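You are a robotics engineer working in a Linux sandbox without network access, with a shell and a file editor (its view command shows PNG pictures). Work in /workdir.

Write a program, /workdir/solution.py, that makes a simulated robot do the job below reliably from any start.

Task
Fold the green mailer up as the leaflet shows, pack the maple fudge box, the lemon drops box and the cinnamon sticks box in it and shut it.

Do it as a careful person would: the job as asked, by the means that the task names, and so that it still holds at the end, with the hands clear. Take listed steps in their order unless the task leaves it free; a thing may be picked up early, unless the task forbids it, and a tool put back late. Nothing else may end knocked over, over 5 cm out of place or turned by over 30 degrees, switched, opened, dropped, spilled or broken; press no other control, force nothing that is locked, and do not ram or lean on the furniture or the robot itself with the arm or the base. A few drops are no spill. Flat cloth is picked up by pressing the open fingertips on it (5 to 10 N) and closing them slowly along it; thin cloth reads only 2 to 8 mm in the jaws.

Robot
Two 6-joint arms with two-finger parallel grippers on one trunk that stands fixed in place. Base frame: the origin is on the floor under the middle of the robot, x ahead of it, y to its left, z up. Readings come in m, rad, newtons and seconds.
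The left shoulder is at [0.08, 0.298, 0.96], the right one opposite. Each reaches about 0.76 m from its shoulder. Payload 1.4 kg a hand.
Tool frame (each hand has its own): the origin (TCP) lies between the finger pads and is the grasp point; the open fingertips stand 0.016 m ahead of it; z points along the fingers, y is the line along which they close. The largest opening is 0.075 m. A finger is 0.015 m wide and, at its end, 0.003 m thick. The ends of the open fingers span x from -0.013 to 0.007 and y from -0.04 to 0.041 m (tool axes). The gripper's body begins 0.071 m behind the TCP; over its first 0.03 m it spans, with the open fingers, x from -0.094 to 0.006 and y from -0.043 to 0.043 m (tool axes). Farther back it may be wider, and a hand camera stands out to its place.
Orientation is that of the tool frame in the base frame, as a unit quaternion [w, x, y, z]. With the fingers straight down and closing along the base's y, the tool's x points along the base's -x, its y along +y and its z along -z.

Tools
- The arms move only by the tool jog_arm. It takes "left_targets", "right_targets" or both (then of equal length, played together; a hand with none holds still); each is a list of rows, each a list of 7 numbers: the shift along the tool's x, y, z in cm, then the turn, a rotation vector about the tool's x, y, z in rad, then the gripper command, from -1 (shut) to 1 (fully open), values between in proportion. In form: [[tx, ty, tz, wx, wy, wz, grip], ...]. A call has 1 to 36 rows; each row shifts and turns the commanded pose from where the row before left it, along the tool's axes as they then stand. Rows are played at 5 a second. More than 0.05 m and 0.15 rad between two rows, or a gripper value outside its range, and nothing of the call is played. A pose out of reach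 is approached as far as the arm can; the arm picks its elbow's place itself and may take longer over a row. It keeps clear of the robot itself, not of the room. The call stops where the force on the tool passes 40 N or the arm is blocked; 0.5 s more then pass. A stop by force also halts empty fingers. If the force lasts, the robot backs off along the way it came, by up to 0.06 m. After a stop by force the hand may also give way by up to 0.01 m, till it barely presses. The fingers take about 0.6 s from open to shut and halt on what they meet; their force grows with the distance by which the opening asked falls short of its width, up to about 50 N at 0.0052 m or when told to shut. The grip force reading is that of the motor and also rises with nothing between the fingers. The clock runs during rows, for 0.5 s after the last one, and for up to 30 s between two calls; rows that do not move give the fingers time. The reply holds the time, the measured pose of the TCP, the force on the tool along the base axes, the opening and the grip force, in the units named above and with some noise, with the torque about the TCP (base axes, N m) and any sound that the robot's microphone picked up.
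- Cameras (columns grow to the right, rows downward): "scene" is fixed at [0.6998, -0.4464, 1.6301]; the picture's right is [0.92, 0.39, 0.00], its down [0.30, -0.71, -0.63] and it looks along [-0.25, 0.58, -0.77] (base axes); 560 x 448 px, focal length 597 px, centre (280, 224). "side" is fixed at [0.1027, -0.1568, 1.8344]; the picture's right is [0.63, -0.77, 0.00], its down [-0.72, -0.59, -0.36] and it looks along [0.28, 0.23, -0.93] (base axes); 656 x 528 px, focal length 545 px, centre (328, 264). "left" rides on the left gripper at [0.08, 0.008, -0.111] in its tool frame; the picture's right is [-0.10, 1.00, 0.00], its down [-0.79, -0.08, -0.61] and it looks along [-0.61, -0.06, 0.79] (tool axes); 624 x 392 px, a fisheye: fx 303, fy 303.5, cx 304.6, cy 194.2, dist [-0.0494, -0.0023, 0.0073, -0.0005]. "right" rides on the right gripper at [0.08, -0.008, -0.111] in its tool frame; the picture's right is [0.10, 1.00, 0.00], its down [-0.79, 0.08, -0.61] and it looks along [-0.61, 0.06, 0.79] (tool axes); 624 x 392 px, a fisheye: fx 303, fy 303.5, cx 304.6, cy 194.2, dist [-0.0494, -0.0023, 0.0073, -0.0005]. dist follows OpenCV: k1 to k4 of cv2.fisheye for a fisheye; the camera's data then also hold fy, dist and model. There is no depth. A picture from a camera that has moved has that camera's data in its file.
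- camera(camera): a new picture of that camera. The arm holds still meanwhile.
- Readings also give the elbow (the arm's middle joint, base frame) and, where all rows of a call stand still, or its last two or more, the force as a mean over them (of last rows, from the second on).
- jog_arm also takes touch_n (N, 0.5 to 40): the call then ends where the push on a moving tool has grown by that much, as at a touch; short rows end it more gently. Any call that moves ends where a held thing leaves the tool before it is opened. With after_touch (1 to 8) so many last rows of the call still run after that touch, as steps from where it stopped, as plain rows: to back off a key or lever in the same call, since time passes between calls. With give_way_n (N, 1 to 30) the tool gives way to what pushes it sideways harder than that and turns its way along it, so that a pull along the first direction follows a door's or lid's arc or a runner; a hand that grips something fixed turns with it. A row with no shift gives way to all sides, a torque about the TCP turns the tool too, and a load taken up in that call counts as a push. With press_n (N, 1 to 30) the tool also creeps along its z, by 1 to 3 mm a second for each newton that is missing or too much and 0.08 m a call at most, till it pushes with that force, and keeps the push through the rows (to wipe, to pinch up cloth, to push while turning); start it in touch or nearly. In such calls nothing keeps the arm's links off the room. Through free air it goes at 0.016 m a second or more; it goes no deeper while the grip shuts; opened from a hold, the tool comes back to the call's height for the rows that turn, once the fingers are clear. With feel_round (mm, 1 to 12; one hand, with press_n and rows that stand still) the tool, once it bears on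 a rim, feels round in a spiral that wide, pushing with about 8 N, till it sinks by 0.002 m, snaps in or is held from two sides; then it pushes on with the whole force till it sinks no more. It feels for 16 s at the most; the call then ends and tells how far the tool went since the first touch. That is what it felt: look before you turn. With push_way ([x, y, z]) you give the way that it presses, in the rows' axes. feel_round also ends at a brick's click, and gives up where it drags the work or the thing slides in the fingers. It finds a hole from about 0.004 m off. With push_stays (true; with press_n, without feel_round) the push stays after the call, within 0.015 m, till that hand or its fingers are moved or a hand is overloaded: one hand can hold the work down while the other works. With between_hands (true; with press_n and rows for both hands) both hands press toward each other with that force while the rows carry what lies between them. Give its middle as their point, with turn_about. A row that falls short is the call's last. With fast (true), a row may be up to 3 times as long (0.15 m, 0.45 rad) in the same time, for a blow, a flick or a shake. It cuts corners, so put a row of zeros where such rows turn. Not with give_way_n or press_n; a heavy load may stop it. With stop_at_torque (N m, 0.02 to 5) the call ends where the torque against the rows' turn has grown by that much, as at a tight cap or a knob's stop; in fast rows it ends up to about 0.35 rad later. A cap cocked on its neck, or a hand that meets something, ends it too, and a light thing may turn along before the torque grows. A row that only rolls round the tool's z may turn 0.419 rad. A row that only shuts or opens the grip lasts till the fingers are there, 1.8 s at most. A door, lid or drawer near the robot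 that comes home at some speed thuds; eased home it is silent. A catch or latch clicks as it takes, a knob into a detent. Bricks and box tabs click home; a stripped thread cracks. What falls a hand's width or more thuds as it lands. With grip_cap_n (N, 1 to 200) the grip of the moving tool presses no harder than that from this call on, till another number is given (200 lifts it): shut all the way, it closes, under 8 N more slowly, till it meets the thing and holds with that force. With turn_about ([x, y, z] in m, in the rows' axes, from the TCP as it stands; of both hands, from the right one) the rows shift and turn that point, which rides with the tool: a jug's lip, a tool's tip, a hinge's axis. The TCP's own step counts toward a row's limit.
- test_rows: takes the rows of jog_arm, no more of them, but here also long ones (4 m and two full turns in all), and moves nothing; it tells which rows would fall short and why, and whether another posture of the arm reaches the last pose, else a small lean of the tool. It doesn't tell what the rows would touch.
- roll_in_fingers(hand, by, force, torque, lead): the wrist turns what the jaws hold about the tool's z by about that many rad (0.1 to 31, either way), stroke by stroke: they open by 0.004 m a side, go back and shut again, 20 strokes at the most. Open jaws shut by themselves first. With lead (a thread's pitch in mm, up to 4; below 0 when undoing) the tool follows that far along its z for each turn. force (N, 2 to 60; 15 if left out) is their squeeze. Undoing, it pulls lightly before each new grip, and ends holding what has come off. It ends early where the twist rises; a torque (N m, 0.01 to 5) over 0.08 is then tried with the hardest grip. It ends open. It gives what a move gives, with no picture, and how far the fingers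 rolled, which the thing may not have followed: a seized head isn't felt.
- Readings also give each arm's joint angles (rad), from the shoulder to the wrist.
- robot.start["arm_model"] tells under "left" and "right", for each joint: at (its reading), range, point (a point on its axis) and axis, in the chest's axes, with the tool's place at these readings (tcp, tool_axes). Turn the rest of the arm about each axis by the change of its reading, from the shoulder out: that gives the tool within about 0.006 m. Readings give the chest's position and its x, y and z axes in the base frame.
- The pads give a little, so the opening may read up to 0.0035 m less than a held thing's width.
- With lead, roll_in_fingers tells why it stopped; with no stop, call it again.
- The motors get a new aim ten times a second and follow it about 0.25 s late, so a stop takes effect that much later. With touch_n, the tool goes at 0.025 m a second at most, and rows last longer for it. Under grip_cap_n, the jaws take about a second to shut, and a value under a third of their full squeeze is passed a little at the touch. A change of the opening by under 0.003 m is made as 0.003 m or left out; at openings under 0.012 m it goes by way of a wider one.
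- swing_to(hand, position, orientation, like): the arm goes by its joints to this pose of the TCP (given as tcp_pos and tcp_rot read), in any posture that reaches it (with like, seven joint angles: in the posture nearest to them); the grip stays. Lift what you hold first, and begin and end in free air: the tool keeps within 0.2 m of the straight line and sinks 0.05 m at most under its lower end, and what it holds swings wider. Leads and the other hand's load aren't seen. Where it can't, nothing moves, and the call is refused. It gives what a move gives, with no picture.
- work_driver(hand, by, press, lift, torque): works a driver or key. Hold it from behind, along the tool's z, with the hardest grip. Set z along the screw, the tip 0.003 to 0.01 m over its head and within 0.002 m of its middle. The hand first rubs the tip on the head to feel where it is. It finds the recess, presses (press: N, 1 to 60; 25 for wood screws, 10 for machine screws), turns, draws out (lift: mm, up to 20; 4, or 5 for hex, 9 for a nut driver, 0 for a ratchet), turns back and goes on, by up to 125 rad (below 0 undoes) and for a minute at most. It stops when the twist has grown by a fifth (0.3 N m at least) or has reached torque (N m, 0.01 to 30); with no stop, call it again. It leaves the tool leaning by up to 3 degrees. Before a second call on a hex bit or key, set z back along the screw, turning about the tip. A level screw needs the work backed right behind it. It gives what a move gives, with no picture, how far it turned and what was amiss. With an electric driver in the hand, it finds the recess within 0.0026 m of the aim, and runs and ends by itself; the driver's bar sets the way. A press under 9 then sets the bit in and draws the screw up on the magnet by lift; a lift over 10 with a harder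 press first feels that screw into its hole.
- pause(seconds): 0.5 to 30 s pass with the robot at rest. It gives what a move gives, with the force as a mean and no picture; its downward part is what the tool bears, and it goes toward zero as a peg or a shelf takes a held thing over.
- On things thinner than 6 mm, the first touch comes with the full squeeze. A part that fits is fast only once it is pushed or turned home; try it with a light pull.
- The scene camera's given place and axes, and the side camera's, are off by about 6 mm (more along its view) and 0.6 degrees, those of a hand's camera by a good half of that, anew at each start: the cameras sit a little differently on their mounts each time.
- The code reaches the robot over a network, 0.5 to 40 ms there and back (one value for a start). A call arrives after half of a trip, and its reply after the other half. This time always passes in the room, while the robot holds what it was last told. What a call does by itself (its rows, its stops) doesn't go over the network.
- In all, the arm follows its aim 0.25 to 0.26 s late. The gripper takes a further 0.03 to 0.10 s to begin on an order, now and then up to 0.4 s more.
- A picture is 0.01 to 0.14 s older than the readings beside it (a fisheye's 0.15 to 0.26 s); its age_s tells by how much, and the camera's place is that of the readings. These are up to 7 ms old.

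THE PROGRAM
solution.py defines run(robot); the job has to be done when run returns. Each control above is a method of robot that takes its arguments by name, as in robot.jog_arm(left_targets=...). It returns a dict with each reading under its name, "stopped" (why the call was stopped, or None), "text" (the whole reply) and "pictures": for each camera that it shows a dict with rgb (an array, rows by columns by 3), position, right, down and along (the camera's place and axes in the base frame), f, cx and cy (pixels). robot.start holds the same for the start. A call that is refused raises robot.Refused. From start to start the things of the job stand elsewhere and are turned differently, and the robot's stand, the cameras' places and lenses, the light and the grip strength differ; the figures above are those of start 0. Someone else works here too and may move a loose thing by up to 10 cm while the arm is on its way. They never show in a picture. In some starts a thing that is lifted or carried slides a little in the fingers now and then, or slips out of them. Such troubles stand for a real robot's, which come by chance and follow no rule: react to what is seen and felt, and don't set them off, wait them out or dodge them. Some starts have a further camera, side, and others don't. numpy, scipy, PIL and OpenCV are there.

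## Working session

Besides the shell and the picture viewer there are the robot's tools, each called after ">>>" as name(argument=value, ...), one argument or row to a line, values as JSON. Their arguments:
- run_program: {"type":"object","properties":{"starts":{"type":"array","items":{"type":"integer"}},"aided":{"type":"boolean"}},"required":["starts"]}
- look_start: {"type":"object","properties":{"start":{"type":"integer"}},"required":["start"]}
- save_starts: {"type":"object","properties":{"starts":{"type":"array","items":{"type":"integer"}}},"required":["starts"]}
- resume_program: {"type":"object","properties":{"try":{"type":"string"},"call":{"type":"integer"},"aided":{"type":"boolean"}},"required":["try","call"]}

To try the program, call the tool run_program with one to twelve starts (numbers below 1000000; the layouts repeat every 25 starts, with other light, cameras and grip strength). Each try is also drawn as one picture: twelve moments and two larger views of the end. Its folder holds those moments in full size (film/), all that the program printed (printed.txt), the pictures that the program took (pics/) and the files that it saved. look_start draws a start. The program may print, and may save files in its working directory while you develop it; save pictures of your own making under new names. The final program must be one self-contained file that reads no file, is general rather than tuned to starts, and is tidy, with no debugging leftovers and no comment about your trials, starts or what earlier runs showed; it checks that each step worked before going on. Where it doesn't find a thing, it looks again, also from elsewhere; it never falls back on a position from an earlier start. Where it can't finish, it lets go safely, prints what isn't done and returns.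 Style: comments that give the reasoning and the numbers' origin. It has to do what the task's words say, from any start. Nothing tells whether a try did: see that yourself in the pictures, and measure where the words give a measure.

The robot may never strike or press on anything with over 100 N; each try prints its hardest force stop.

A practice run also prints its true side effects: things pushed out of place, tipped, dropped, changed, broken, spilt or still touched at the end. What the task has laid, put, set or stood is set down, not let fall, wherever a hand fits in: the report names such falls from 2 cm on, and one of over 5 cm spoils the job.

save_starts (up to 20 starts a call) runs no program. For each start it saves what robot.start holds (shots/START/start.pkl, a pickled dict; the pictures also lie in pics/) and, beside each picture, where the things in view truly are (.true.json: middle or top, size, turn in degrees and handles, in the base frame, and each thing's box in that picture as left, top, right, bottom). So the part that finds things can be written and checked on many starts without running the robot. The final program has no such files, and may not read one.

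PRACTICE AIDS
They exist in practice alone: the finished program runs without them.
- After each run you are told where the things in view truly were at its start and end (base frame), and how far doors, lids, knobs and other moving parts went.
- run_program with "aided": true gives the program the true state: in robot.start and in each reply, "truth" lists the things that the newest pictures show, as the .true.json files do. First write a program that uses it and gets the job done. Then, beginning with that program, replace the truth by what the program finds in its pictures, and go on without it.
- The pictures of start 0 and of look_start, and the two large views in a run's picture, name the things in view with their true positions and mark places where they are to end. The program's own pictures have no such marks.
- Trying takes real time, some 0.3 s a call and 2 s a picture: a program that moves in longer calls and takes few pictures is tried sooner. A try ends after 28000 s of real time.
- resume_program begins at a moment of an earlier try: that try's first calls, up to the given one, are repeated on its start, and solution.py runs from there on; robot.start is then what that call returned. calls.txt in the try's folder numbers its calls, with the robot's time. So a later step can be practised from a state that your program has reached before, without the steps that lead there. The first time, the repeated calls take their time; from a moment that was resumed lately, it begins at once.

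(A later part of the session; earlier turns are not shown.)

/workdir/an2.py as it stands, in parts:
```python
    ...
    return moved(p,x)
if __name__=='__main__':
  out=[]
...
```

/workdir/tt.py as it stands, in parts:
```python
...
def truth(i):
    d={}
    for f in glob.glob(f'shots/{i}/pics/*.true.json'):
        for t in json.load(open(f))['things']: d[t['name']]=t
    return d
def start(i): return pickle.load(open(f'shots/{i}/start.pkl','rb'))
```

View /workdir/v/map.png

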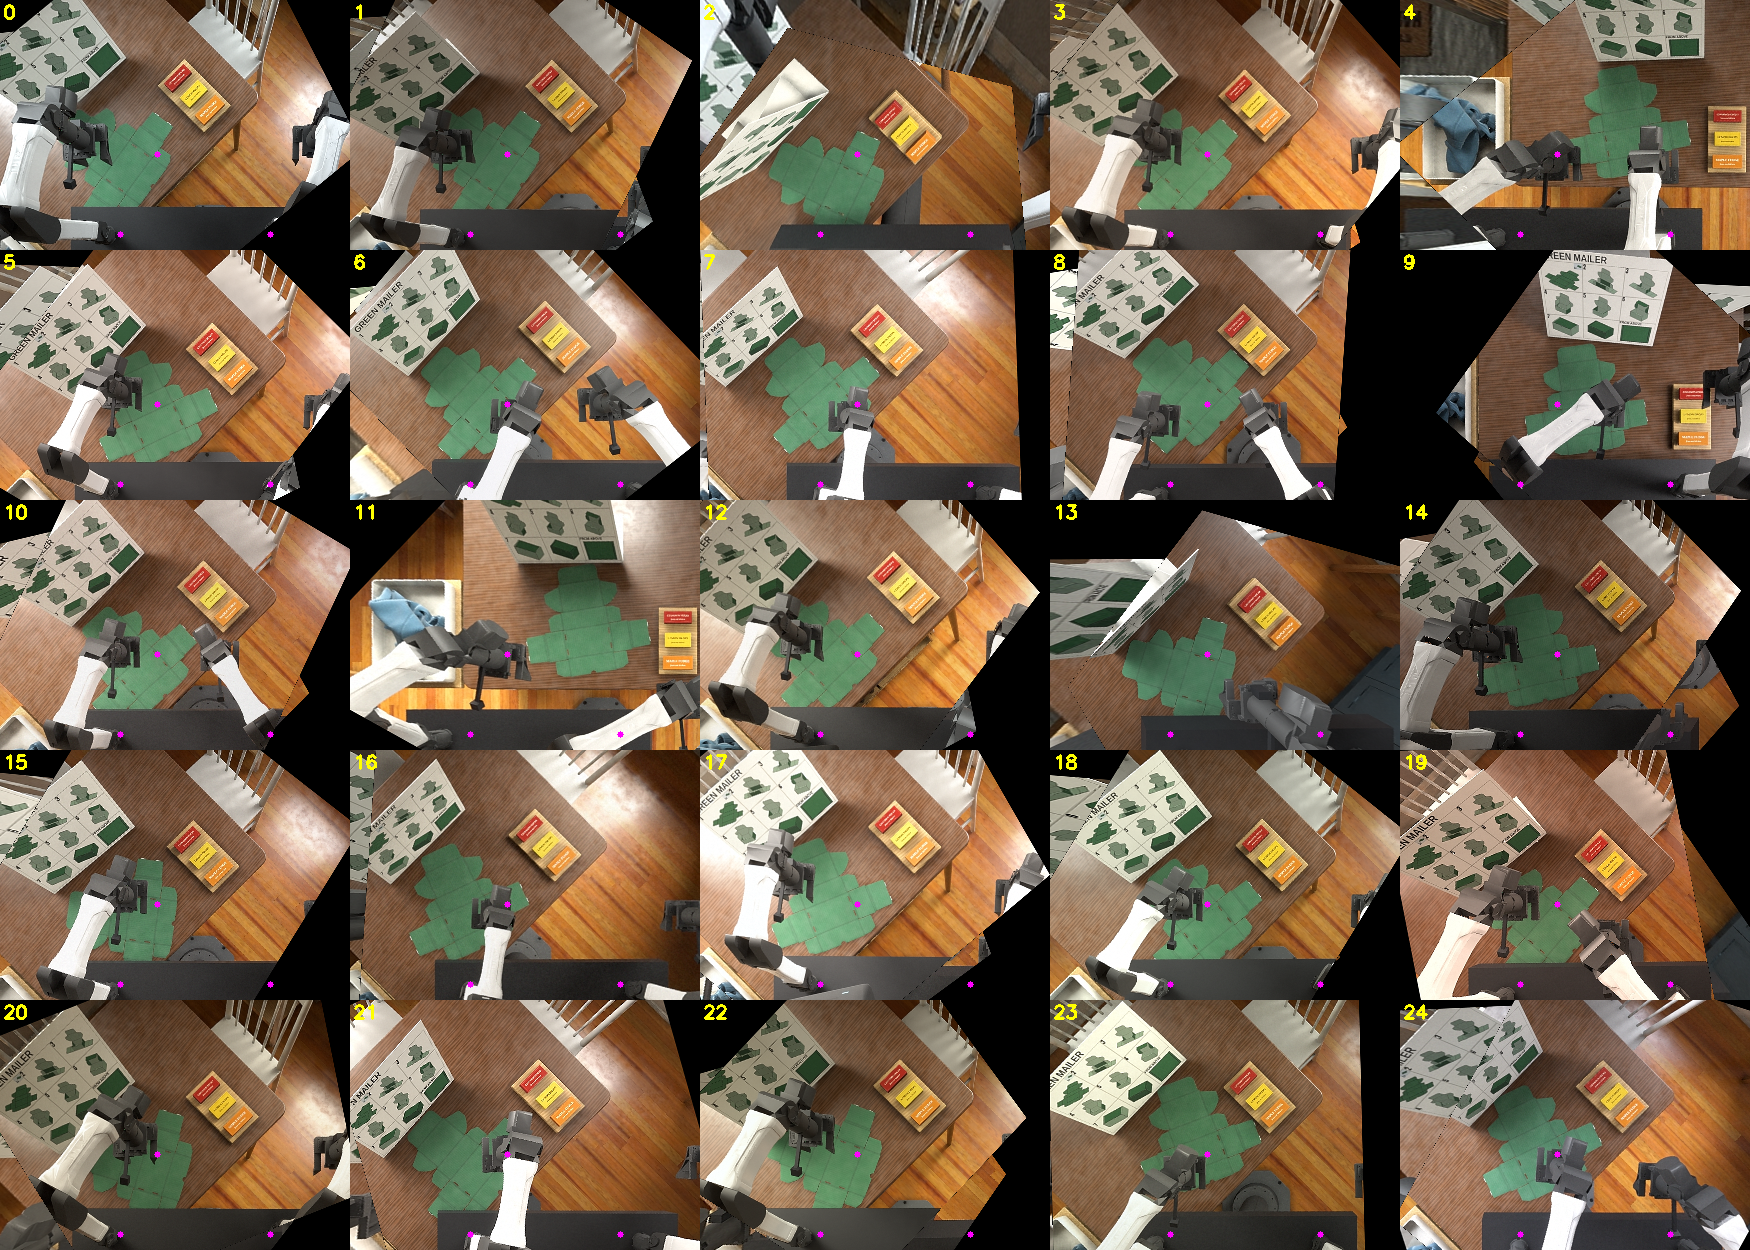

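```bash
cd /workdir; cat > src/a_arm.py <<'E'
import itertools
import time

import cv2
import numpy as np
from scipy.ndimage import gaussian_filter, map_coordinates
from scipy.spatial.transform import Rotation

X, Y, Z = np.eye(3)
HANDS = ('left', 'right')
DEG = np.pi / 180


class Failed(Exception):
    """A step that could not be done."""


def turn(v):
    return cv2.Rodrigues(np.asarray(v, float))[0]


def turn_of(R):
    return Rotation.from_matrix(R).as_rotvec()


def unit(v):
    v = np.asarray(v, float)
    return v / np.linalg.norm(v, axis=-1, keepdims=True)


def dot(a, b):
    return (a * b).sum(-1)


def other(hand):
    return 'left' if hand == 'right' else 'right'


# ---------------------------------------------------------------- the arms
# Link lengths (m) and joint ranges (rad) are those of robot.start["arm_model"].
# Joints here: azimuth, shoulder, elbow, wrist pitch, wrist lean, roll.
BASE = {'left': np.array([0.06, 0.3, 0.96]), 'right': np.array([0.06, -0.3, 0.96])}
SHOULDER, UPPER, FORE, BEND, WRIST = 0.02, 0.264, 0.2522, 0.24, 0.074
TCP_OFF = np.array([0.044, 0, 0.1663])
Q_LOW = np.array([-2.58, -1.535, 0.30, -1.535, -1.535, -2.059])
Q_HIGH = np.array([2.58, 2.059, 3.054, 1.535, 1.535, 2.059])


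def forward(hand, q):
    """TCP, tool axes, and each joint's place and axis, for any stack of joint vectors."""
    q = np.asarray(q, float)
    az, sh, el, pitch, lean, roll = (q[..., i, None] for i in range(6))
    out = np.cos(az) * X + np.sin(az) * Y
    across = np.cos(az) * Y - np.sin(az) * X

    def link(a):
        return np.sin(a) * out + np.cos(a) * Z
    p0 = BASE[hand] + 0 * out
    p1 = p0 + SHOULDER * out
    p2 = p1 + UPPER * link(sh)
    p3 = p2 + FORE * link(sh + el - BEND)
    d, hinge = link(sh + el + pitch), link(sh + el + pitch - np.pi / 2)
    p4 = p3 + WRIST * d
    z = np.cos(lean) * d + np.sin(lean) * across
    x = np.sin(roll) * np.cross(z, hinge) - np.cos(roll) * hinge
    R = np.stack([x, np.cross(z, x), z], -1)
    return (p4 + R @ TCP_OFF, R, np.stack([p0, p1, p2, p3, p4, p4], -2),
            np.stack([Z + 0 * out, across, across, across, hinge, -z], -2))


def inverse(hand, p, R):
    """Joint vectors for tool poses; out of reach, the elbow falls below its range."""
    x, z = R[..., 0], R[..., 2]
    w = p - R @ TCP_OFF - BASE[hand]
    az = np.arctan2(w[..., 1], w[..., 0])
    out = np.stack([np.cos(az), np.sin(az), 0 * az], -1)
    lean = np.arcsin(np.clip(dot(z, np.cross(Z, out)), -1, 1))
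    total = np.arctan2(dot(z, out), z[..., 2]) % (2 * np.pi)
    hinge = np.sin(total)[..., None] * Z - np.cos(total)[..., None] * out
    roll = np.arctan2(dot(x, np.cross(z, hinge)), -dot(x, hinge))
    r = dot(w, out) - WRIST * np.sin(total) - SHOULDER
    h = w[..., 2] - WRIST * np.cos(total)
    bend = np.arccos(np.clip((r * r + h * h - UPPER ** 2 - FORE ** 2) / (2 * UPPER * FORE), -1, 1))
    sh = np.arctan2(r, h) - np.arctan2(FORE * np.sin(bend), UPPER + FORE * np.cos(bend))
    return np.stack([az, sh, bend + BEND, total - sh - bend - BEND, lean, roll], -1)


def jacobian(hand, q):
    p, _, at, axes = forward(hand, q)
    return np.vstack([np.cross(axes, p - at).T, axes.T])


def joint_room(q):
    return np.minimum(q - Q_LOW, Q_HIGH - q).min(-1)


def tool_axes(along, close):
    """Tool orientation with the fingers along one direction, closing nearest to another."""
    z = unit(along)
    y = unit(close - dot(z, close)[..., None] * z)
    return np.stack([np.cross(y, z), y, z], -1)
E
cat > t1.py <<'E'
exec(open('src/a_arm.py').read())
import pickle
np.set_printoptions(precision=4,suppress=True,linewidth=160)
L=pickle.load(open('runs/011_start9/log.pkl','rb'))
for h in HANDS:
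    E=[]
    for l in L:
        r=l['r']; p=np.array(r[h+'_tcp_pos']); w=r[h+'_tcp_rot']; R=Rotation.from_quat([*w[1:],w[0]]).as_matrix()
        q=inverse(h,p,R); qq=np.array(r[h+'_joint angles'])[[0,1,3,4,5,6]]
        s=-1 if h=='left' else 1
        qr=np.array([s*qq[0],qq[1],qq[2],qq[3],-s*(qq[4]-np.pi/2),-s*qq[5]])
        p1,R1,_,_=forward(h,q); E.append(np.r_[q-qr,np.abs(p1-p).max(),np.abs(R1-R).max()])
    print(h,np.abs(E).max(0),np.mean(E,0))
print(L[1].keys(),{k:v for k,v in L[0]['r'].items() if k not in('truth','text')})
E
python t1.py
```

```text
left [0.002  0.0021 0.005  0.0043 0.0022 0.0023 0.     0.    ] [-0.      0.0001 -0.0005  0.0007  0.0001  0.0003  0.      0.    ]
right [0.0016 0.0023 0.0024 0.003  0.002  0.0023 0.     0.    ] [-0.0001  0.0002 -0.0005  0.0005  0.0001  0.0001  0.      0.    ]
dict_keys(['paths', 'kw', 'r', 'des']) {'stopped': None, 'clock': 2.4, 'left_tcp_pos': [0.2706, -0.0234, 0.9636], 'left_tcp_rot': [0.003, 0.009, 1.0, -0.002], 'left_contact_force': [-0.4, -0.4, -0.3], 'left_torque': [-0.03, 0.02, -0.02], 'left_grip_width': 0.0749, 'left_grip_force': 0.0, 'left_joint angles': [0.908, 0.555, 0.0, 1.178, 1.401, 1.574, 0.89], 'left_elbow': [0.1581, 0.1751, 1.184], 'right_tcp_pos': [0.2489, -0.5192, 0.9491], 'right_tcp_rot': [-0.001, 0.387, 0.922, -0.004], 'right_contact_force': [-3.3, 3.6, -3.5], 'right_torque': [0.13, -0.01, 0.07], 'right_grip_width': 0.0749, 'right_grip_force': 0.0, 'right_joint angles': [-0.848, 0.236, 0.0, 1.682, 1.22, 1.58, -0.051], 'right_elbow': [0.1138, -0.3608, 1.217], "right joints allow a turn about the tool's z of": [2.094, -2.094], 'chest position': [0.0001, -0.0, 0.9599], 'chest axes': [[1.0, 0.0, 0.0], [0.0, 1.0, 0.0], [0.0, 0.0, 1.0]]}
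```

```bash
cd /workdir; cat > src/b_move.py <<'E'


# ------------------------------------------------------------------ motion
# Each joint stops short of its aim by a dead band (friction over stiffness), so the
# aim is led by that much in the way the joint moves. A wanted push F is asked for as
# the joint deflection J'F / stiffness, which presses without dragging the tip along.
DEAD_BAND = np.array([0.007, 0.020, 0.018, 0.016, 0.016, 0.016])
SAG = np.array([0, 0.004, 0, 0, 0, 0])
STIFFNESS = np.array([80, 80, 80, 10, 10, 10.])
FULL_OPEN = 0.075
NO_FORCE = np.zeros(3)


def between(a, b, step, angle, least=1):
    """Poses after a, up to b, along the straight line."""
    w = turn_of(a[1].T @ b[1])
    n = int(max(least, np.ceil(np.linalg.norm(b[0] - a[0]) / step), np.ceil(np.linalg.norm(w) / angle)))
    return [(a[0] + (b[0] - a[0]) * k / n, a[1] @ turn(w * k / n)) for k in range(1, n + 1)]


class Arm:
    """What one arm was last told, and what it was meant to do by that."""

    def __init__(self, hand, reading):
        self.hand, self.opening = hand, FULL_OPEN
        self.error = np.zeros(6)    # true joint angles less those read
        self.read(reading)
        self.restart()

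    def read(self, reading):
        w, x, y, z = reading[self.hand + '_tcp_rot']
        self.pose_read = (np.array(reading[self.hand + '_tcp_pos']), Rotation.from_quat([x, y, z, w]).as_matrix())
        self.q_read = inverse(self.hand, *self.pose_read)
        self.width = reading[self.hand + '_grip_width']
        self.load = np.array(reading[self.hand + '_contact_force'])

    def restart(self):
        """At the start and after a stop, the robot counts rows from where the tool stands."""
        self.sent, self.aim = self.pose_read, self.q_read
        self.lead, self.force = np.zeros(6), NO_FORCE
        self.wanted = self.pose()

    def pose(self):
        return forward(self.hand, self.q_read + self.error)[:2]

    def rows(self, p, R, opening, force):
        """The jog rows that bring the tool to a true pose, pushing with a force."""
        q = inverse(self.hand, p, R) - self.error
        aim = q + jacobian(self.hand, q)[:3].T @ force / STIFFNESS
        self.lead = np.clip(self.lead + 8 * (aim - self.aim), -DEAD_BAND, DEAD_BAND)
        self.aim, self.wanted, self.opening, self.force = aim, (p, R), opening, force
        goal = forward(self.hand, np.clip(aim + self.lead - SAG, Q_LOW, Q_HIGH))[:2]
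        rows = []
        for p1, R1 in between(self.sent, goal, 0.049, 0.149):
            p0, R0 = self.sent
            rows.append([*(100 * R0.T @ (p1 - p0)).tolist(), *turn_of(R0.T @ R1).tolist(),
                         float(np.clip(2 * opening / FULL_OPEN - 1, -1, 1))])
            self.sent = p1, R1
        return rows

    def line(self, p=None, R=None, opening=None, force=NO_FORCE, step=0.03, least=1, start=None):
        """Waypoints along a straight line, with the force changing evenly."""
        p0, R0, open0, f0 = start or (*self.wanted, self.opening, self.force)
        poses = between((p0, R0), (p0 if p is None else p, R0 if R is None else R), step, 0.1, least)
        return [(*pose, open0 if opening is None else opening, f0 + (force - f0) * (k + 1) / len(poses))
                for k, pose in enumerate(poses)]


class Body:
    def __init__(self, robot):
        self.robot, self.reply = robot, robot.start
        self.arms = {hand: Arm(hand, robot.start) for hand in HANDS}

    def play(self, paths, **options):
        """Plays waypoints of one or both hands; the shorter list waits at its end."""
        n = max(map(len, paths.values()))
        rows = {hand: [] for hand in paths}
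        for k in range(n):
            new = {hand: self.arms[hand].rows(*path[min(k, len(path) - 1)]) for hand, path in paths.items()}
            for hand, r in new.items():
                rows[hand] += r + [[0.0] * 6 + r[-1][6:]] * (max(map(len, new.values())) - len(r))
        for k in range(0, max(map(len, rows.values())), 36):
            self.reply = self.robot.jog_arm(**{hand + '_targets': r[k:k + 36] for hand, r in rows.items()}, **options)
            for arm in self.arms.values():
                arm.read(self.reply)
            short = [hand for hand in paths if any(key.startswith(hand + ' hand out of reach') for key in self.reply)]
            if self.reply['stopped'] or short:
                print('Stopped:', self.reply['stopped'] or f'{short[0]} hand out of reach')
                for hand in paths:
                    self.arms[hand].restart()
                return False
        return True

    def move(self, hand, p=None, R=None, opening=None, force=NO_FORCE, step=0.03, least=1, **options):
        return self.play({hand: self.arms[hand].line(p, R, opening, np.asarray(force, float), step, least)}, **options)

    def picture(self, camera):
        return self.robot.camera(camera=camera)['pictures'][camera]
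E
cat > src/dbg.py <<'E'

import pickle
np.set_printoptions(precision=3, suppress=True, linewidth=200)
LOG=[]
class Spy:
    def __init__(s,robot): s.robot=robot; s.start=robot.start; s.Refused=robot.Refused; s.last=robot.start; s.truth={}; s.note(robot.start); s.n=0
    def note(s,r):
        for t in r.get('truth') or []: s.truth[t['name']]=t
    def __getattr__(s,k):
        f=getattr(s.robot,k)
        def g(**kw):
            r=f(**kw); s.note(r); s.n+=1
            if 'left_tcp_pos' in r: s.last={a:b for a,b in r.items() if a not in('pictures','truth','text')}
            LOG.append(dict(call=k,n=s.n,kw=kw if k=='camera' else None,r=s.last,truth=dict(s.truth),fresh=[t['name'] for t in r.get('truth') or []],pic=r['pictures'][kw['camera']] if k=='camera' else None,text=r.get('text','')[-300:] if k!='camera' else ''))
            return r
        return g
    def ang(s): return {k[13:]:t['now'] for k,t in s.truth.items() if 'now' in t and abs(t['now'])>0.3}
    def frame(s):
        m=s.truth['green mailer']; return np.array([*m['centre'][:2],0.75]),turn([0,0,m['yaw']*DEG])
def savelog(): pickle.dump(LOG,open('log.pkl','wb'))
E
cat > src/e7.py <<'E'
def run(robot):
    robot=Spy(robot); b=Body(robot)
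    try:
        def jgo(h,p,R,o=None):
            a=b.arms[h]; q0=inverse(h,*a.wanted); q=inverse(h,p,R); assert joint_room(q)>0,q
            n=int(np.abs(q-q0).max()/0.1)+1
            b.play({h:[(*forward(h,q0+(q-q0)*k/n)[:2],a.opening if o is None else o,NO_FORCE) for k in range(1,n+1)]+[(p,R,a.opening if o is None else o,NO_FORCE)]*2})
        jgo('right',np.array([0.3,-0.35,1.0]),tool_axes(-Z+0.2*X,Y))
        P=np.array([0.50,0.0,0.88]); d=unit([0.8,-0.6,0]); e=np.cross(Z,d)
        for roll in (0,90,-90):
            RL=turn(d*roll*DEG)@tool_axes(d,e)
            jgo('left',P,RL,0.075)
            RR=turn([0,0,0.5])@tool_axes(-Z+0.36*X,Y)
            for o,back,h in ((0.075,0.03,0.23),(0,0.03,0.23),(0,0.15,0.33)):
                b.move('left',opening=o,least=4)
                jgo('right',P-back*d+h*Z-RR@[0.08,-0.008,-0.111],RR); b.picture('right')
                if o: b.picture('left')
            b.picture('scene'); b.picture('side')
            jgo('right',np.array([0.36,-0.25,1.05]),RR)
        b.move('left',opening=0.035,least=4); b.picture('left')
    finally: savelog()
E
cat src/a_arm.py src/b_move.py src/dbg.py src/e7.py > solution.py; python - <<'E'
exec(open('/workdir/solution.py').read())
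P=np.array([0.50,0.0,0.88]); d=unit([0.8,-0.6,0]); e=np.cross(Z,d)
for roll in (0,90,-90):
    RL=turn(d*roll*DEG)@tool_axes(d,e); print(inverse('left',P,RL),RL[:,0])
RR=turn([0,0,0.5])@tool_axes(-Z+0.36*X,Y)
for o,back,h in ((0.075,0.03,0.23),(0,0.15,0.33)): print(inverse('right',P-back*d+h*Z-RR@[0.08,-0.008,-0.111],RR))
E
```

```text
[-0.578  0.729  2.259 -1.417 -0.066  0.   ] [ 0.  0. -1.]
[-0.698  0.902  2.218 -1.55   0.055 -1.571] [ 0.6  0.8 -0. ]
[-0.46   0.908  2.193 -1.53  -0.184  1.571] [-0.6 -0.8 -0. ]
[ 0.641  1.073  0.24   1.487 -0.048 -0.133]
[ 0.835  0.93   0.24   1.644 -0.112 -0.316]
```

```bash
cd /workdir; sed -i 's/P=np.array(\[0.50,0.0,0.88\]); d=unit(\[0.8,-0.6,0\])/P=np.array([0.42,-0.16,0.87]); d=unit([0.62,-0.79,0])/; s/turn(\[0,0,0.5\])@tool_axes(-Z+0.36/turn([0,0,0.6])@tool_axes(-Z+0.36/; s/(0,0.15,0.33)/(0,0.10,0.28)/' src/e7.py; cat src/a_arm.py src/b_move.py src/dbg.py src/e7.py > solution.py; python - <<'E'
exec(open('/workdir/solution.py').read())
P=np.array([0.42,-0.16,0.87]); d=unit([0.62,-0.79,0]); e=np.cross(Z,d)
for roll in (0,90,-90):
    RL=turn(d*roll*DEG)@tool_axes(d,e); print(inverse('left',P,RL),RL[:,0])
RR=turn([0,0,0.6])@tool_axes(-Z+0.36*X,Y)
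for o,back,h in ((0.075,0.03,0.23),(0,0.1,0.28)): print(inverse('right',P-back*d+h*Z-RR@[0.08,-0.008,-0.111],RR))
print(inverse('right',np.array([0.36,-0.25,1.05]),RR),inverse('right',np.array([0.3,-0.35,1.0]),tool_axes(-Z+0.2*X,Y)))
E
```

```text
[-0.907  0.855  2.01  -1.294  0.002 -0.   ] [ 0.  0. -1.]
[-1.012  1.01   1.952 -1.392  0.107 -1.571] [ 0.787  0.617 -0.   ]
[-0.802  1.01   1.953 -1.392 -0.103  1.571] [-0.787 -0.617 -0.   ]
[0.495 0.956 0.24  1.602 0.036 0.099]
[ 0.643  0.874  0.24   1.682 -0.015 -0.04 ]
[0.144 0.019 1.52  1.291 0.15  0.433] [-0.197 -0.114  1.837  1.225  0.038  0.193]
```

```bash
cd /workdir; sed -i 's/P=np.array(\[0.42,-0.16,0.87\]); d=unit(\[0.62,-0.79,0\])/P=np.array([0.33,-0.24,0.865]); d=unit([0.447,-0.894,0])/; s/(0,0.10,0.28)/(0,0.08,0.27)/' src/e7.py; cat src/a_arm.py src/b_move.py src/dbg.py src/e7.py > solution.py; python - <<'E'
exec(open('/workdir/solution.py').read())
P=np.array([0.33,-0.24,0.865]); d=unit([0.447,-0.894,0]); e=np.cross(Z,d)
for roll in (0,90,-90):
    RL=turn(d*roll*DEG)@tool_axes(d,e); print(inverse('left',P,RL),RL[:,0])
RR=turn([0,0,0.6])@tool_axes(-Z+0.36*X,Y)
for o,back,h in ((0.075,0.03,0.23),(0,0.08,0.27)): print(inverse('right',P-back*d+h*Z-RR@[0.08,-0.008,-0.111],RR))
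E
```

```text
[-1.107  0.91   1.907 -1.246 -0.     0.   ] [ 0.  0. -1.]
[-1.207  1.059  1.847 -1.335  0.1   -1.571] [ 0.894  0.447 -0.   ]
[-1.007  1.059  1.847 -1.335 -0.1    1.571] [-0.894 -0.447 -0.   ]
[0.42  0.275 1.358 1.169 0.061 0.169]
[0.557 0.327 1.125 1.345 0.015 0.04 ]
```

>>> run_program(
  starts=[9],
)

```text
start 9: the program ran to its end; ended at 51 s after 45 calls; force stops 0; side effects: none; picture: runs/012_start9/film.png
truly, at the start (base frame, m): green mailer middle [0.317, 0.04, 0.751], turned -82.0 degrees; maple fudge box middle [0.242, -0.38, 0.774], turned -90.0 degrees; green mailer inside top [0.321, 0.04, 0.753], turned -82.0 degrees; lemon drops box middle [0.33, -0.38, 0.774], turned -90.0 degrees; cinnamon sticks box middle [0.418, -0.38, 0.774], turned -90.0 degrees; green mailer front wall middle [0.226, 0.027, 0.751], turned to 0.0 degrees (shut 90.0, open 0.0); green mailer right front ear middle [0.244, -0.087, 0.751], turned to -0.0 degrees (shut 90.0, open 0.0); presents board middle [0.33, -0.38, 0.758], turned -90.0 degrees; green mailer right outer wall middle [0.335, -0.088, 0.751], turned to -0.0 degrees (shut 90.0, open 0.0); green mailer right wall top middle [0.341, -0.126, 0.751], turned to 0.0 degrees (shut 90.0, open 0.0); green mailer right back ear middle [0.423, -0.061, 0.751], turned to 0.0 degrees (shut 90.0, open 0.0); green mailer back wall middle [0.409, 0.053, 0.751], turned to -0.0 degrees (shut 90.0, open 0.0); green mailer right inner wall middle [0.346, -0.164, 0.751], turned to 0.0 degrees (shut 90.0, open 0.0); green mailer left front ear middle [0.211, 0.141, 0.751], turned to -0.0 degrees (shut 90.0, open 0.0); green mailer left outer wall middle [0.299, 0.168, 0.751], turned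 to -0.0 degrees (shut 90.0, open 0.0); green mailer left back ear middle [0.391, 0.167, 0.751], turned to 0.0 degrees (shut 90.0, open 0.0)
truly, at the end (base frame, m): green mailer middle [0.293, 0.001, 0.752], turned -86.0 degrees; maple fudge box middle [0.242, -0.38, 0.774], turned -90.0 degrees; green mailer inside top [0.297, 0.001, 0.753], turned -86.0 degrees; lemon drops box middle [0.33, -0.38, 0.774], turned -90.0 degrees; cinnamon sticks box middle [0.418, -0.38, 0.774], turned -90.0 degrees; green mailer right inner wall middle [0.309, -0.205, 0.752], turned to -0.0 degrees (shut 90.0, open 0.0); green mailer right wall top middle [0.306, -0.167, 0.752], turned to 0.5 degrees (shut 90.0, open 0.0); green mailer right outer wall middle [0.303, -0.128, 0.752], turned to -0.0 degrees (shut 90.0, open 0.0); presents board middle [0.33, -0.38, 0.758], turned -90.0 degrees; green mailer right back ear middle [0.392, -0.107, 0.752], turned to 0.0 degrees (shut 90.0, open 0.0); green mailer right front ear middle [0.211, -0.121, 0.752], turned to 0.0 degrees (shut 90.0, open 0.0); green mailer right lid wing middle [0.483, -0.093, 0.752], turned to 0.0 degrees (shut 90.0, open 0.0); green mailer back wall middle [0.385, 0.008, 0.752], turned to -0.0 degrees (shut 90.0, open 0.0); green mailer front wall middle [0.201, -0.006, 0.752], turned to 0.0 degrees (shut 90.0, open 0.0); green mailer lid middle [0.475, 0.015, 0.752], turned to 0.0 degrees (shut 90.0, open 0.0); green mailer tuck flap middle [0.561, 0.021, 0.752], turned to 0.0 degrees (shut 90.0, open 0.0)
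truly, parts that move: green mailer front wall turns from 90 (shut) to 0 (open) degrees: 0 at the start, 0 to 0 on the way, 0 at the end; green mailer right front ear turns from 90 (shut) to 0 (open) degrees: -0 at the start, -0 to -0 on the way, 0 at the end; green mailer right outer wall turns from 90 (shut) to 0 (open) degrees: -0 at the start, -0 to -0 on the way, -0 at the end; green mailer right wall top turns from 90 (shut) to 0 (open) degrees: 0 at the start, 0 to 0.5 on the way, 0.5 at the end; green mailer right back ear turns from 90 (shut) to 0 (open) degrees: 0 at the start, 0 to 0 on the way, 0 at the end; green mailer back wall turns from 90 (shut) to 0 (open) degrees: -0 at the start, -0 to -0 on the way, -0 at the end; green mailer right inner wall turns from 90 (shut) to 0 (open) degrees: 0 at the start, 0 to 0 on the way, -0 at the end; green mailer left front ear turns from 90 (shut) to 0 (open) degrees: -0 at the start, -0 to -0 on the way, -0 at the end
Stopped: left hand out of reach
```

```bash
cd /workdir; cat > sheet.py <<'E'
import pickle,sys,numpy as np,cv2,glob
def load(n): return pickle.load(open(glob.glob(f'runs/{int(n):03d}_*/log.pkl')[0],'rb'))
def sheet(ims,cols,out,w=624,h=392):
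    ims=[cv2.resize(i,(w,h),interpolation=cv2.INTER_AREA) if i.shape[:2]!=(h,w) else i for i in ims]
    ims+=[np.zeros_like(ims[0])]*(-len(ims)%cols)
    cv2.imwrite(out,np.vstack([np.hstack(ims[r:r+cols]) for r in range(0,len(ims),cols)])[...,::-1])
if __name__=='__main__':
    L=[l for l in load(sys.argv[1]) if l['pic'] is not None]; print([(k,l['kw']['camera']) for k,l in enumerate(L)])
    idx=list(map(int,sys.argv[2:])) or range(len(L))
    sheet([cv2.putText(L[i]['pic']['rgb'].copy(),f"{i}:{L[i]['n']}",(4,20),0,0.6,(255,255,0),2) for i in idx],3 if len(idx)>4 else 2,'v/s.png')
E
python sheet.py 12 0 2 3 6 8 9 12 14 15
```

```text
[(0, 'right'), (1, 'left'), (2, 'right'), (3, 'right'), (4, 'scene'), (5, 'side'), (6, 'right'), (7, 'left'), (8, 'right'), (9, 'right'), (10, 'scene'), (11, 'side'), (12, 'right'), (13, 'left'), (14, 'right'), (15, 'right'), (16, 'scene'), (17, 'side'), (18, 'left')]
```

View /workdir/v/s.png

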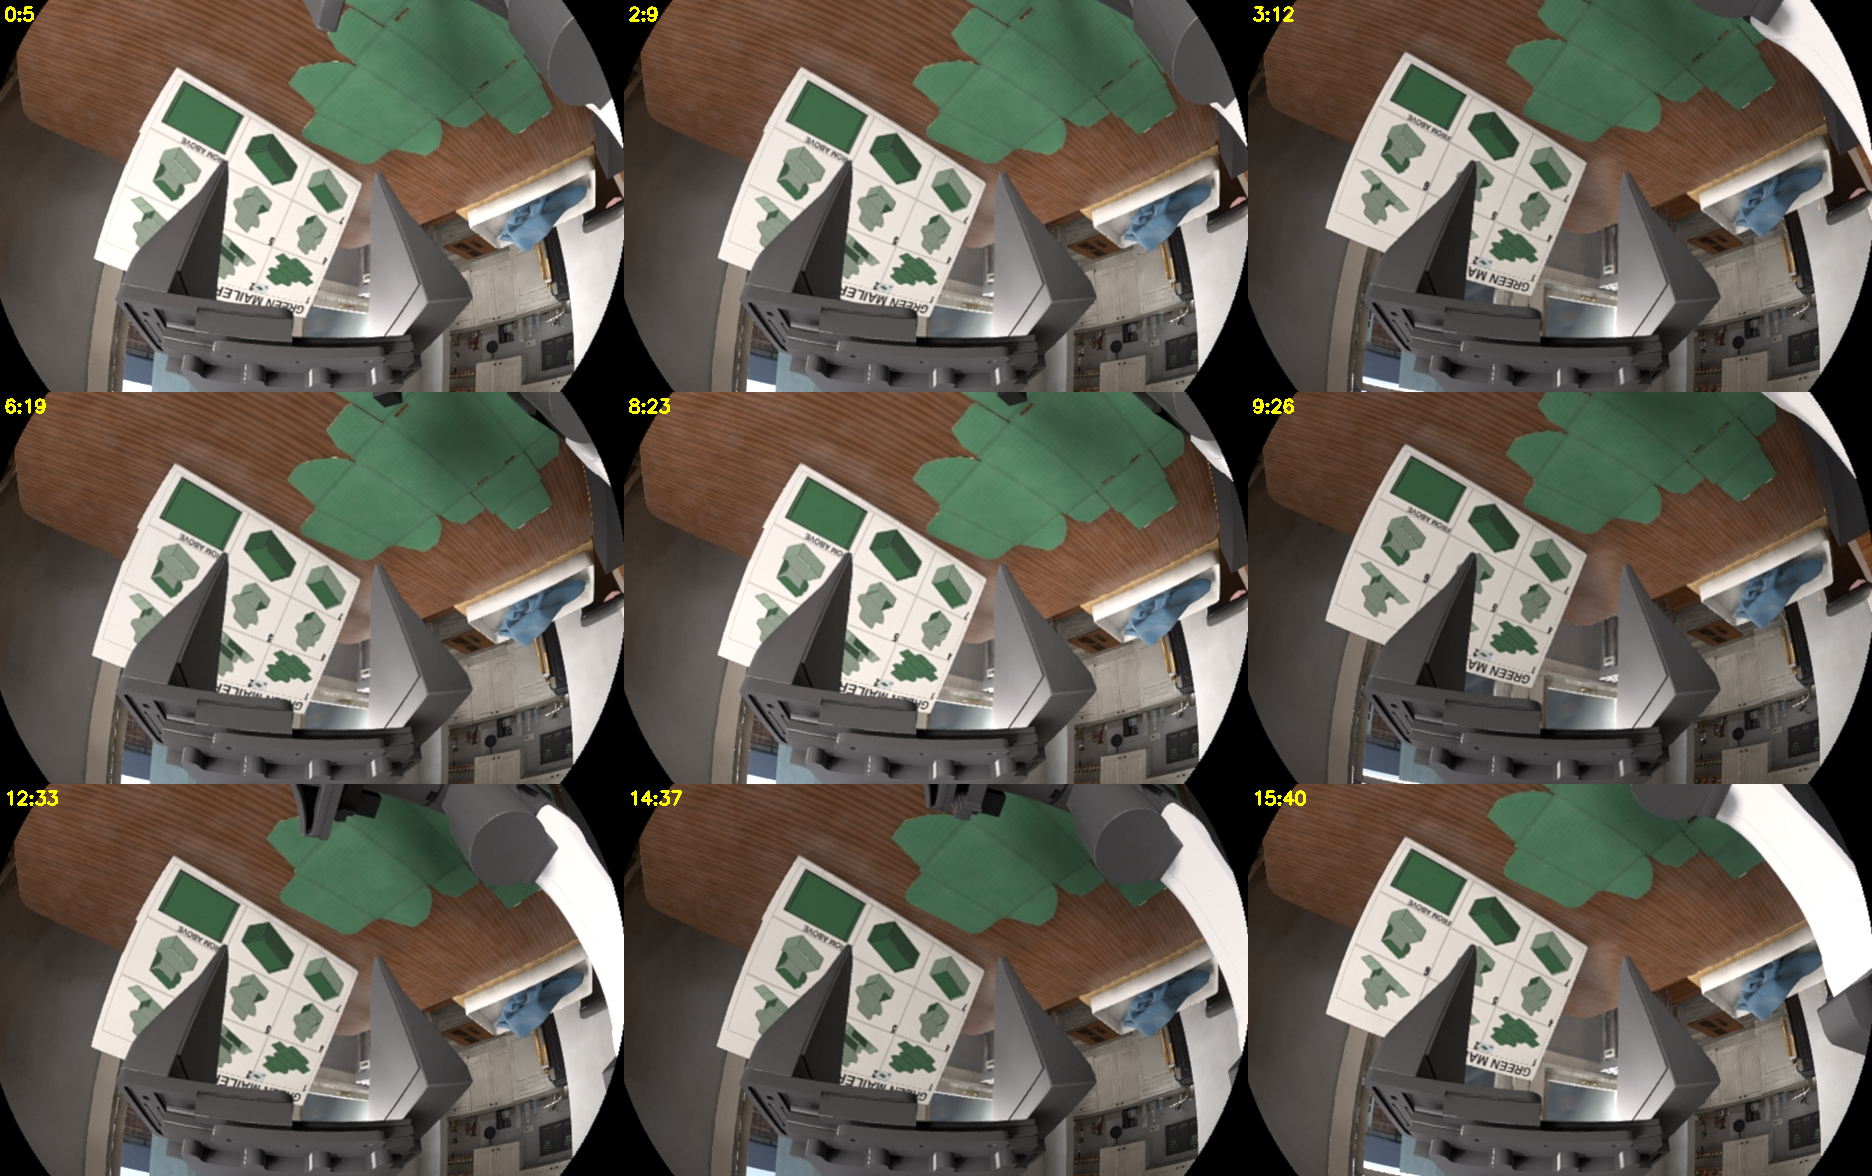

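```bash
cd /workdir; cat > src/e7.py <<'E'
RR=turn([0,0,0.5])@tool_axes(-Z+0.25*X,Y); s=RR@[-np.sin(0.3),0,np.cos(0.3)]
P=np.array([0.40,-0.16,0.89]); d=unit(np.cross(s,Z)); e=np.cross(s,d)
VIEWS=((0.075,0.03,0.22),(0,0.03,0.22),(0,0.10,0.30))
def run(robot):
    robot=Spy(robot); b=Body(robot)
    try:
        def jgo(h,p,R,o=None):
            a=b.arms[h]; q0=inverse(h,*a.wanted); q=inverse(h,p,R); assert joint_room(q)>0,q
            n=int(np.abs(q-q0).max()/0.1)+1
            b.play({h:[(*forward(h,q0+(q-q0)*k/n)[:2],a.opening if o is None else o,NO_FORCE) for k in range(1,n+1)]+[(p,R,a.opening if o is None else o,NO_FORCE)]*2})
        jgo('right',np.array([0.3,-0.4,1.0]),tool_axes(-Z+0.2*X,Y))
        for roll in (0,-90,90):
            RL=turn(d*roll*DEG)@tool_axes(d,e)
            if RL[2,0]>0 and roll==0: e[:]=-e; RL=tool_axes(d,e)
            if joint_room(inverse('left',P,RL))<0: continue
            jgo('left',P,RL,0.075)
            for o,back,h in VIEWS:
                b.move('left',opening=o,least=4)
                jgo('right',P-back*d-h*s-RR@[0.08,-0.008,-0.111],RR); b.picture('right')
            b.picture('scene'); b.picture('side')
            jgo('right',np.array([0.3,-0.4,1.0]),RR)
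    finally: savelog()
E
cat src/a_arm.py src/b_move.py src/dbg.py src/e7.py > solution.py; python - <<'E'
exec(open('/workdir/solution.py').read())
print(d,s)
for roll in (0,90,-90,180):
    RL=turn(d*roll*DEG)@tool_axes(d,e); print(inverse('left',P,RL),RL[:,0])
for o,back,h in VIEWS: print(inverse('right',P-back*d-h*s-RR@[0.08,-0.008,-0.111],RR))
E
```

```text
[ 0.479 -0.878  0.   ] [ 0.455  0.249 -0.855]
[-0.825  1.062  1.962 -1.453 -0.246  2.597] [-0.455 -0.249  0.855]
[-0.79   0.857  2.014 -1.3   -0.281  1.026] [-0.75  -0.41  -0.518]
[-0.971  0.994  2.035 -1.458 -0.1   -2.116] [0.75  0.41  0.518]
[-0.934  0.782  2.085 -1.297 -0.137 -0.545] [ 0.455  0.249 -0.855]
[0.494 0.264 1.472 1.16  0.001 0.006]
[0.494 0.264 1.472 1.16  0.001 0.006]
[ 0.711  0.184  1.294  1.425 -0.051 -0.205]
```

>>> run_program(
  starts=[9],
  aided=true,
)

```text
start 9: the program ran to its end; ended at 38 s after 27 calls; force stops 0; side effects: none; picture: runs/013_start9/film.png
truly, at the start (base frame, m): green mailer middle [0.317, 0.04, 0.751], turned -82.0 degrees; maple fudge box middle [0.242, -0.38, 0.774], turned -90.0 degrees; green mailer inside top [0.321, 0.04, 0.753], turned -82.0 degrees; lemon drops box middle [0.33, -0.38, 0.774], turned -90.0 degrees; cinnamon sticks box middle [0.418, -0.38, 0.774], turned -90.0 degrees; green mailer front wall middle [0.226, 0.027, 0.751], turned to 0.0 degrees (shut 90.0, open 0.0); green mailer right front ear middle [0.244, -0.087, 0.751], turned to -0.0 degrees (shut 90.0, open 0.0); presents board middle [0.33, -0.38, 0.758], turned -90.0 degrees; green mailer right outer wall middle [0.335, -0.088, 0.751], turned to -0.0 degrees (shut 90.0, open 0.0); green mailer right wall top middle [0.341, -0.126, 0.751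], turned to 0.0 degrees (shut 90.0, open 0.0); green mailer right back ear middle [0.423, -0.061, 0.751], turned to 0.0 degrees (shut 90.0, open 0.0); green mailer back wall middle [0.409, 0.053, 0.751], turned to -0.0 degrees (shut 90.0, open 0.0); green mailer right inner wall middle [0.346, -0.164, 0.751], turned to 0.0 degrees (shut 90.0, open 0.0); green mailer left front ear middle [0.211, 0.141, 0.751], turned to -0.0 degrees (shut 90.0, open 0.0); green mailer left outer wall middle [0.299, 0.168, 0.751], turned to -0.0 degrees (shut 90.0, open 0.0); green mailer left back ear middle [0.391, 0.167, 0.751], turned to 0.0 degrees (shut 90.0, open 0.0)
truly, at the end (base frame, m): green mailer middle [0.317, 0.04, 0.751], turned -82.0 degrees; maple fudge box middle [0.242, -0.38, 0.774], turned -90.0 degrees; green mailer inside top [0.321, 0.04, 0.753], turned -82.0 degrees; lemon drops box middle [0.33, -0.38, 0.774], turned -90.0 degrees; cinnamon sticks box middle [0.418, -0.38, 0.774], turned -90.0 degrees; green mailer right inner wall middle [0.346, -0.164, 0.751], turned to 0.0 degrees (shut 90.0, open 0.0); green mailer right wall top middle [0.341, -0.126, 0.751], turned to 0.0 degrees (shut 90.0, open 0.0); green mailer right outer wall middle [0.335, -0.088, 0.751], turned to -0.0 degrees (shut 90.0, open 0.0); green mailer right back ear middle [0.423, -0.061, 0.751], turned to 0.0 degrees (shut 90.0, open 0.0); green mailer right lid wing middle [0.513, -0.042, 0.751], turned to 0.0 degrees (shut 90.0, open 0.0); green mailer right front ear middle [0.244, -0.087, 0.751], turned to -0.0 degrees (shut 90.0, open 0.0); presents board middle [0.33, -0.38, 0.758], turned -90.0 degrees; green mailer back wall middle [0.409, 0.053, 0.751], turned to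 -0.0 degrees (shut 90.0, open 0.0); green mailer lid middle [0.498, 0.066, 0.751], turned to -0.0 degrees (shut 90.0, open 0.0); green mailer front wall middle [0.226, 0.027, 0.751], turned to 0.0 degrees (shut 90.0, open 0.0); green mailer tuck flap middle [0.584, 0.078, 0.751], turned to -0.0 degrees (shut 90.0, open 0.0)
truly, parts that move: green mailer front wall turns from 90 (shut) to 0 (open) degrees: 0 at the start, 0 to 0 on the way, 0 at the end; green mailer right front ear turns from 90 (shut) to 0 (open) degrees: -0 at the start, -0 to -0 on the way, -0 at the end; green mailer right outer wall turns from 90 (shut) to 0 (open) degrees: -0 at the start, -0 to -0 on the way, -0 at the end; green mailer right wall top turns from 90 (shut) to 0 (open) degrees: 0 at the start, 0 to 0 on the way, 0 at the end; green mailer right back ear turns from 90 (shut) to 0 (open) degrees: 0 at the start, 0 to 0 on the way, 0 at the end; green mailer back wall turns from 90 (shut) to 0 (open) degrees: -0 at the start, -0 to -0 on the way, -0 at the end; green mailer right inner wall turns from 90 (shut) to 0 (open) degrees: 0 at the start, 0 to 0 on the way, 0 at the end; green mailer left front ear turns from 90 (shut) to 0 (open) degrees: -0 at the start, -0 to -0 on the way, -0 at the end
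```

```bash
cd /workdir; python sheet.py 13
```

```text
[(0, 'right'), (1, 'right'), (2, 'right'), (3, 'scene'), (4, 'side'), (5, 'right'), (6, 'right'), (7, 'right'), (8, 'scene'), (9, 'side')]
```

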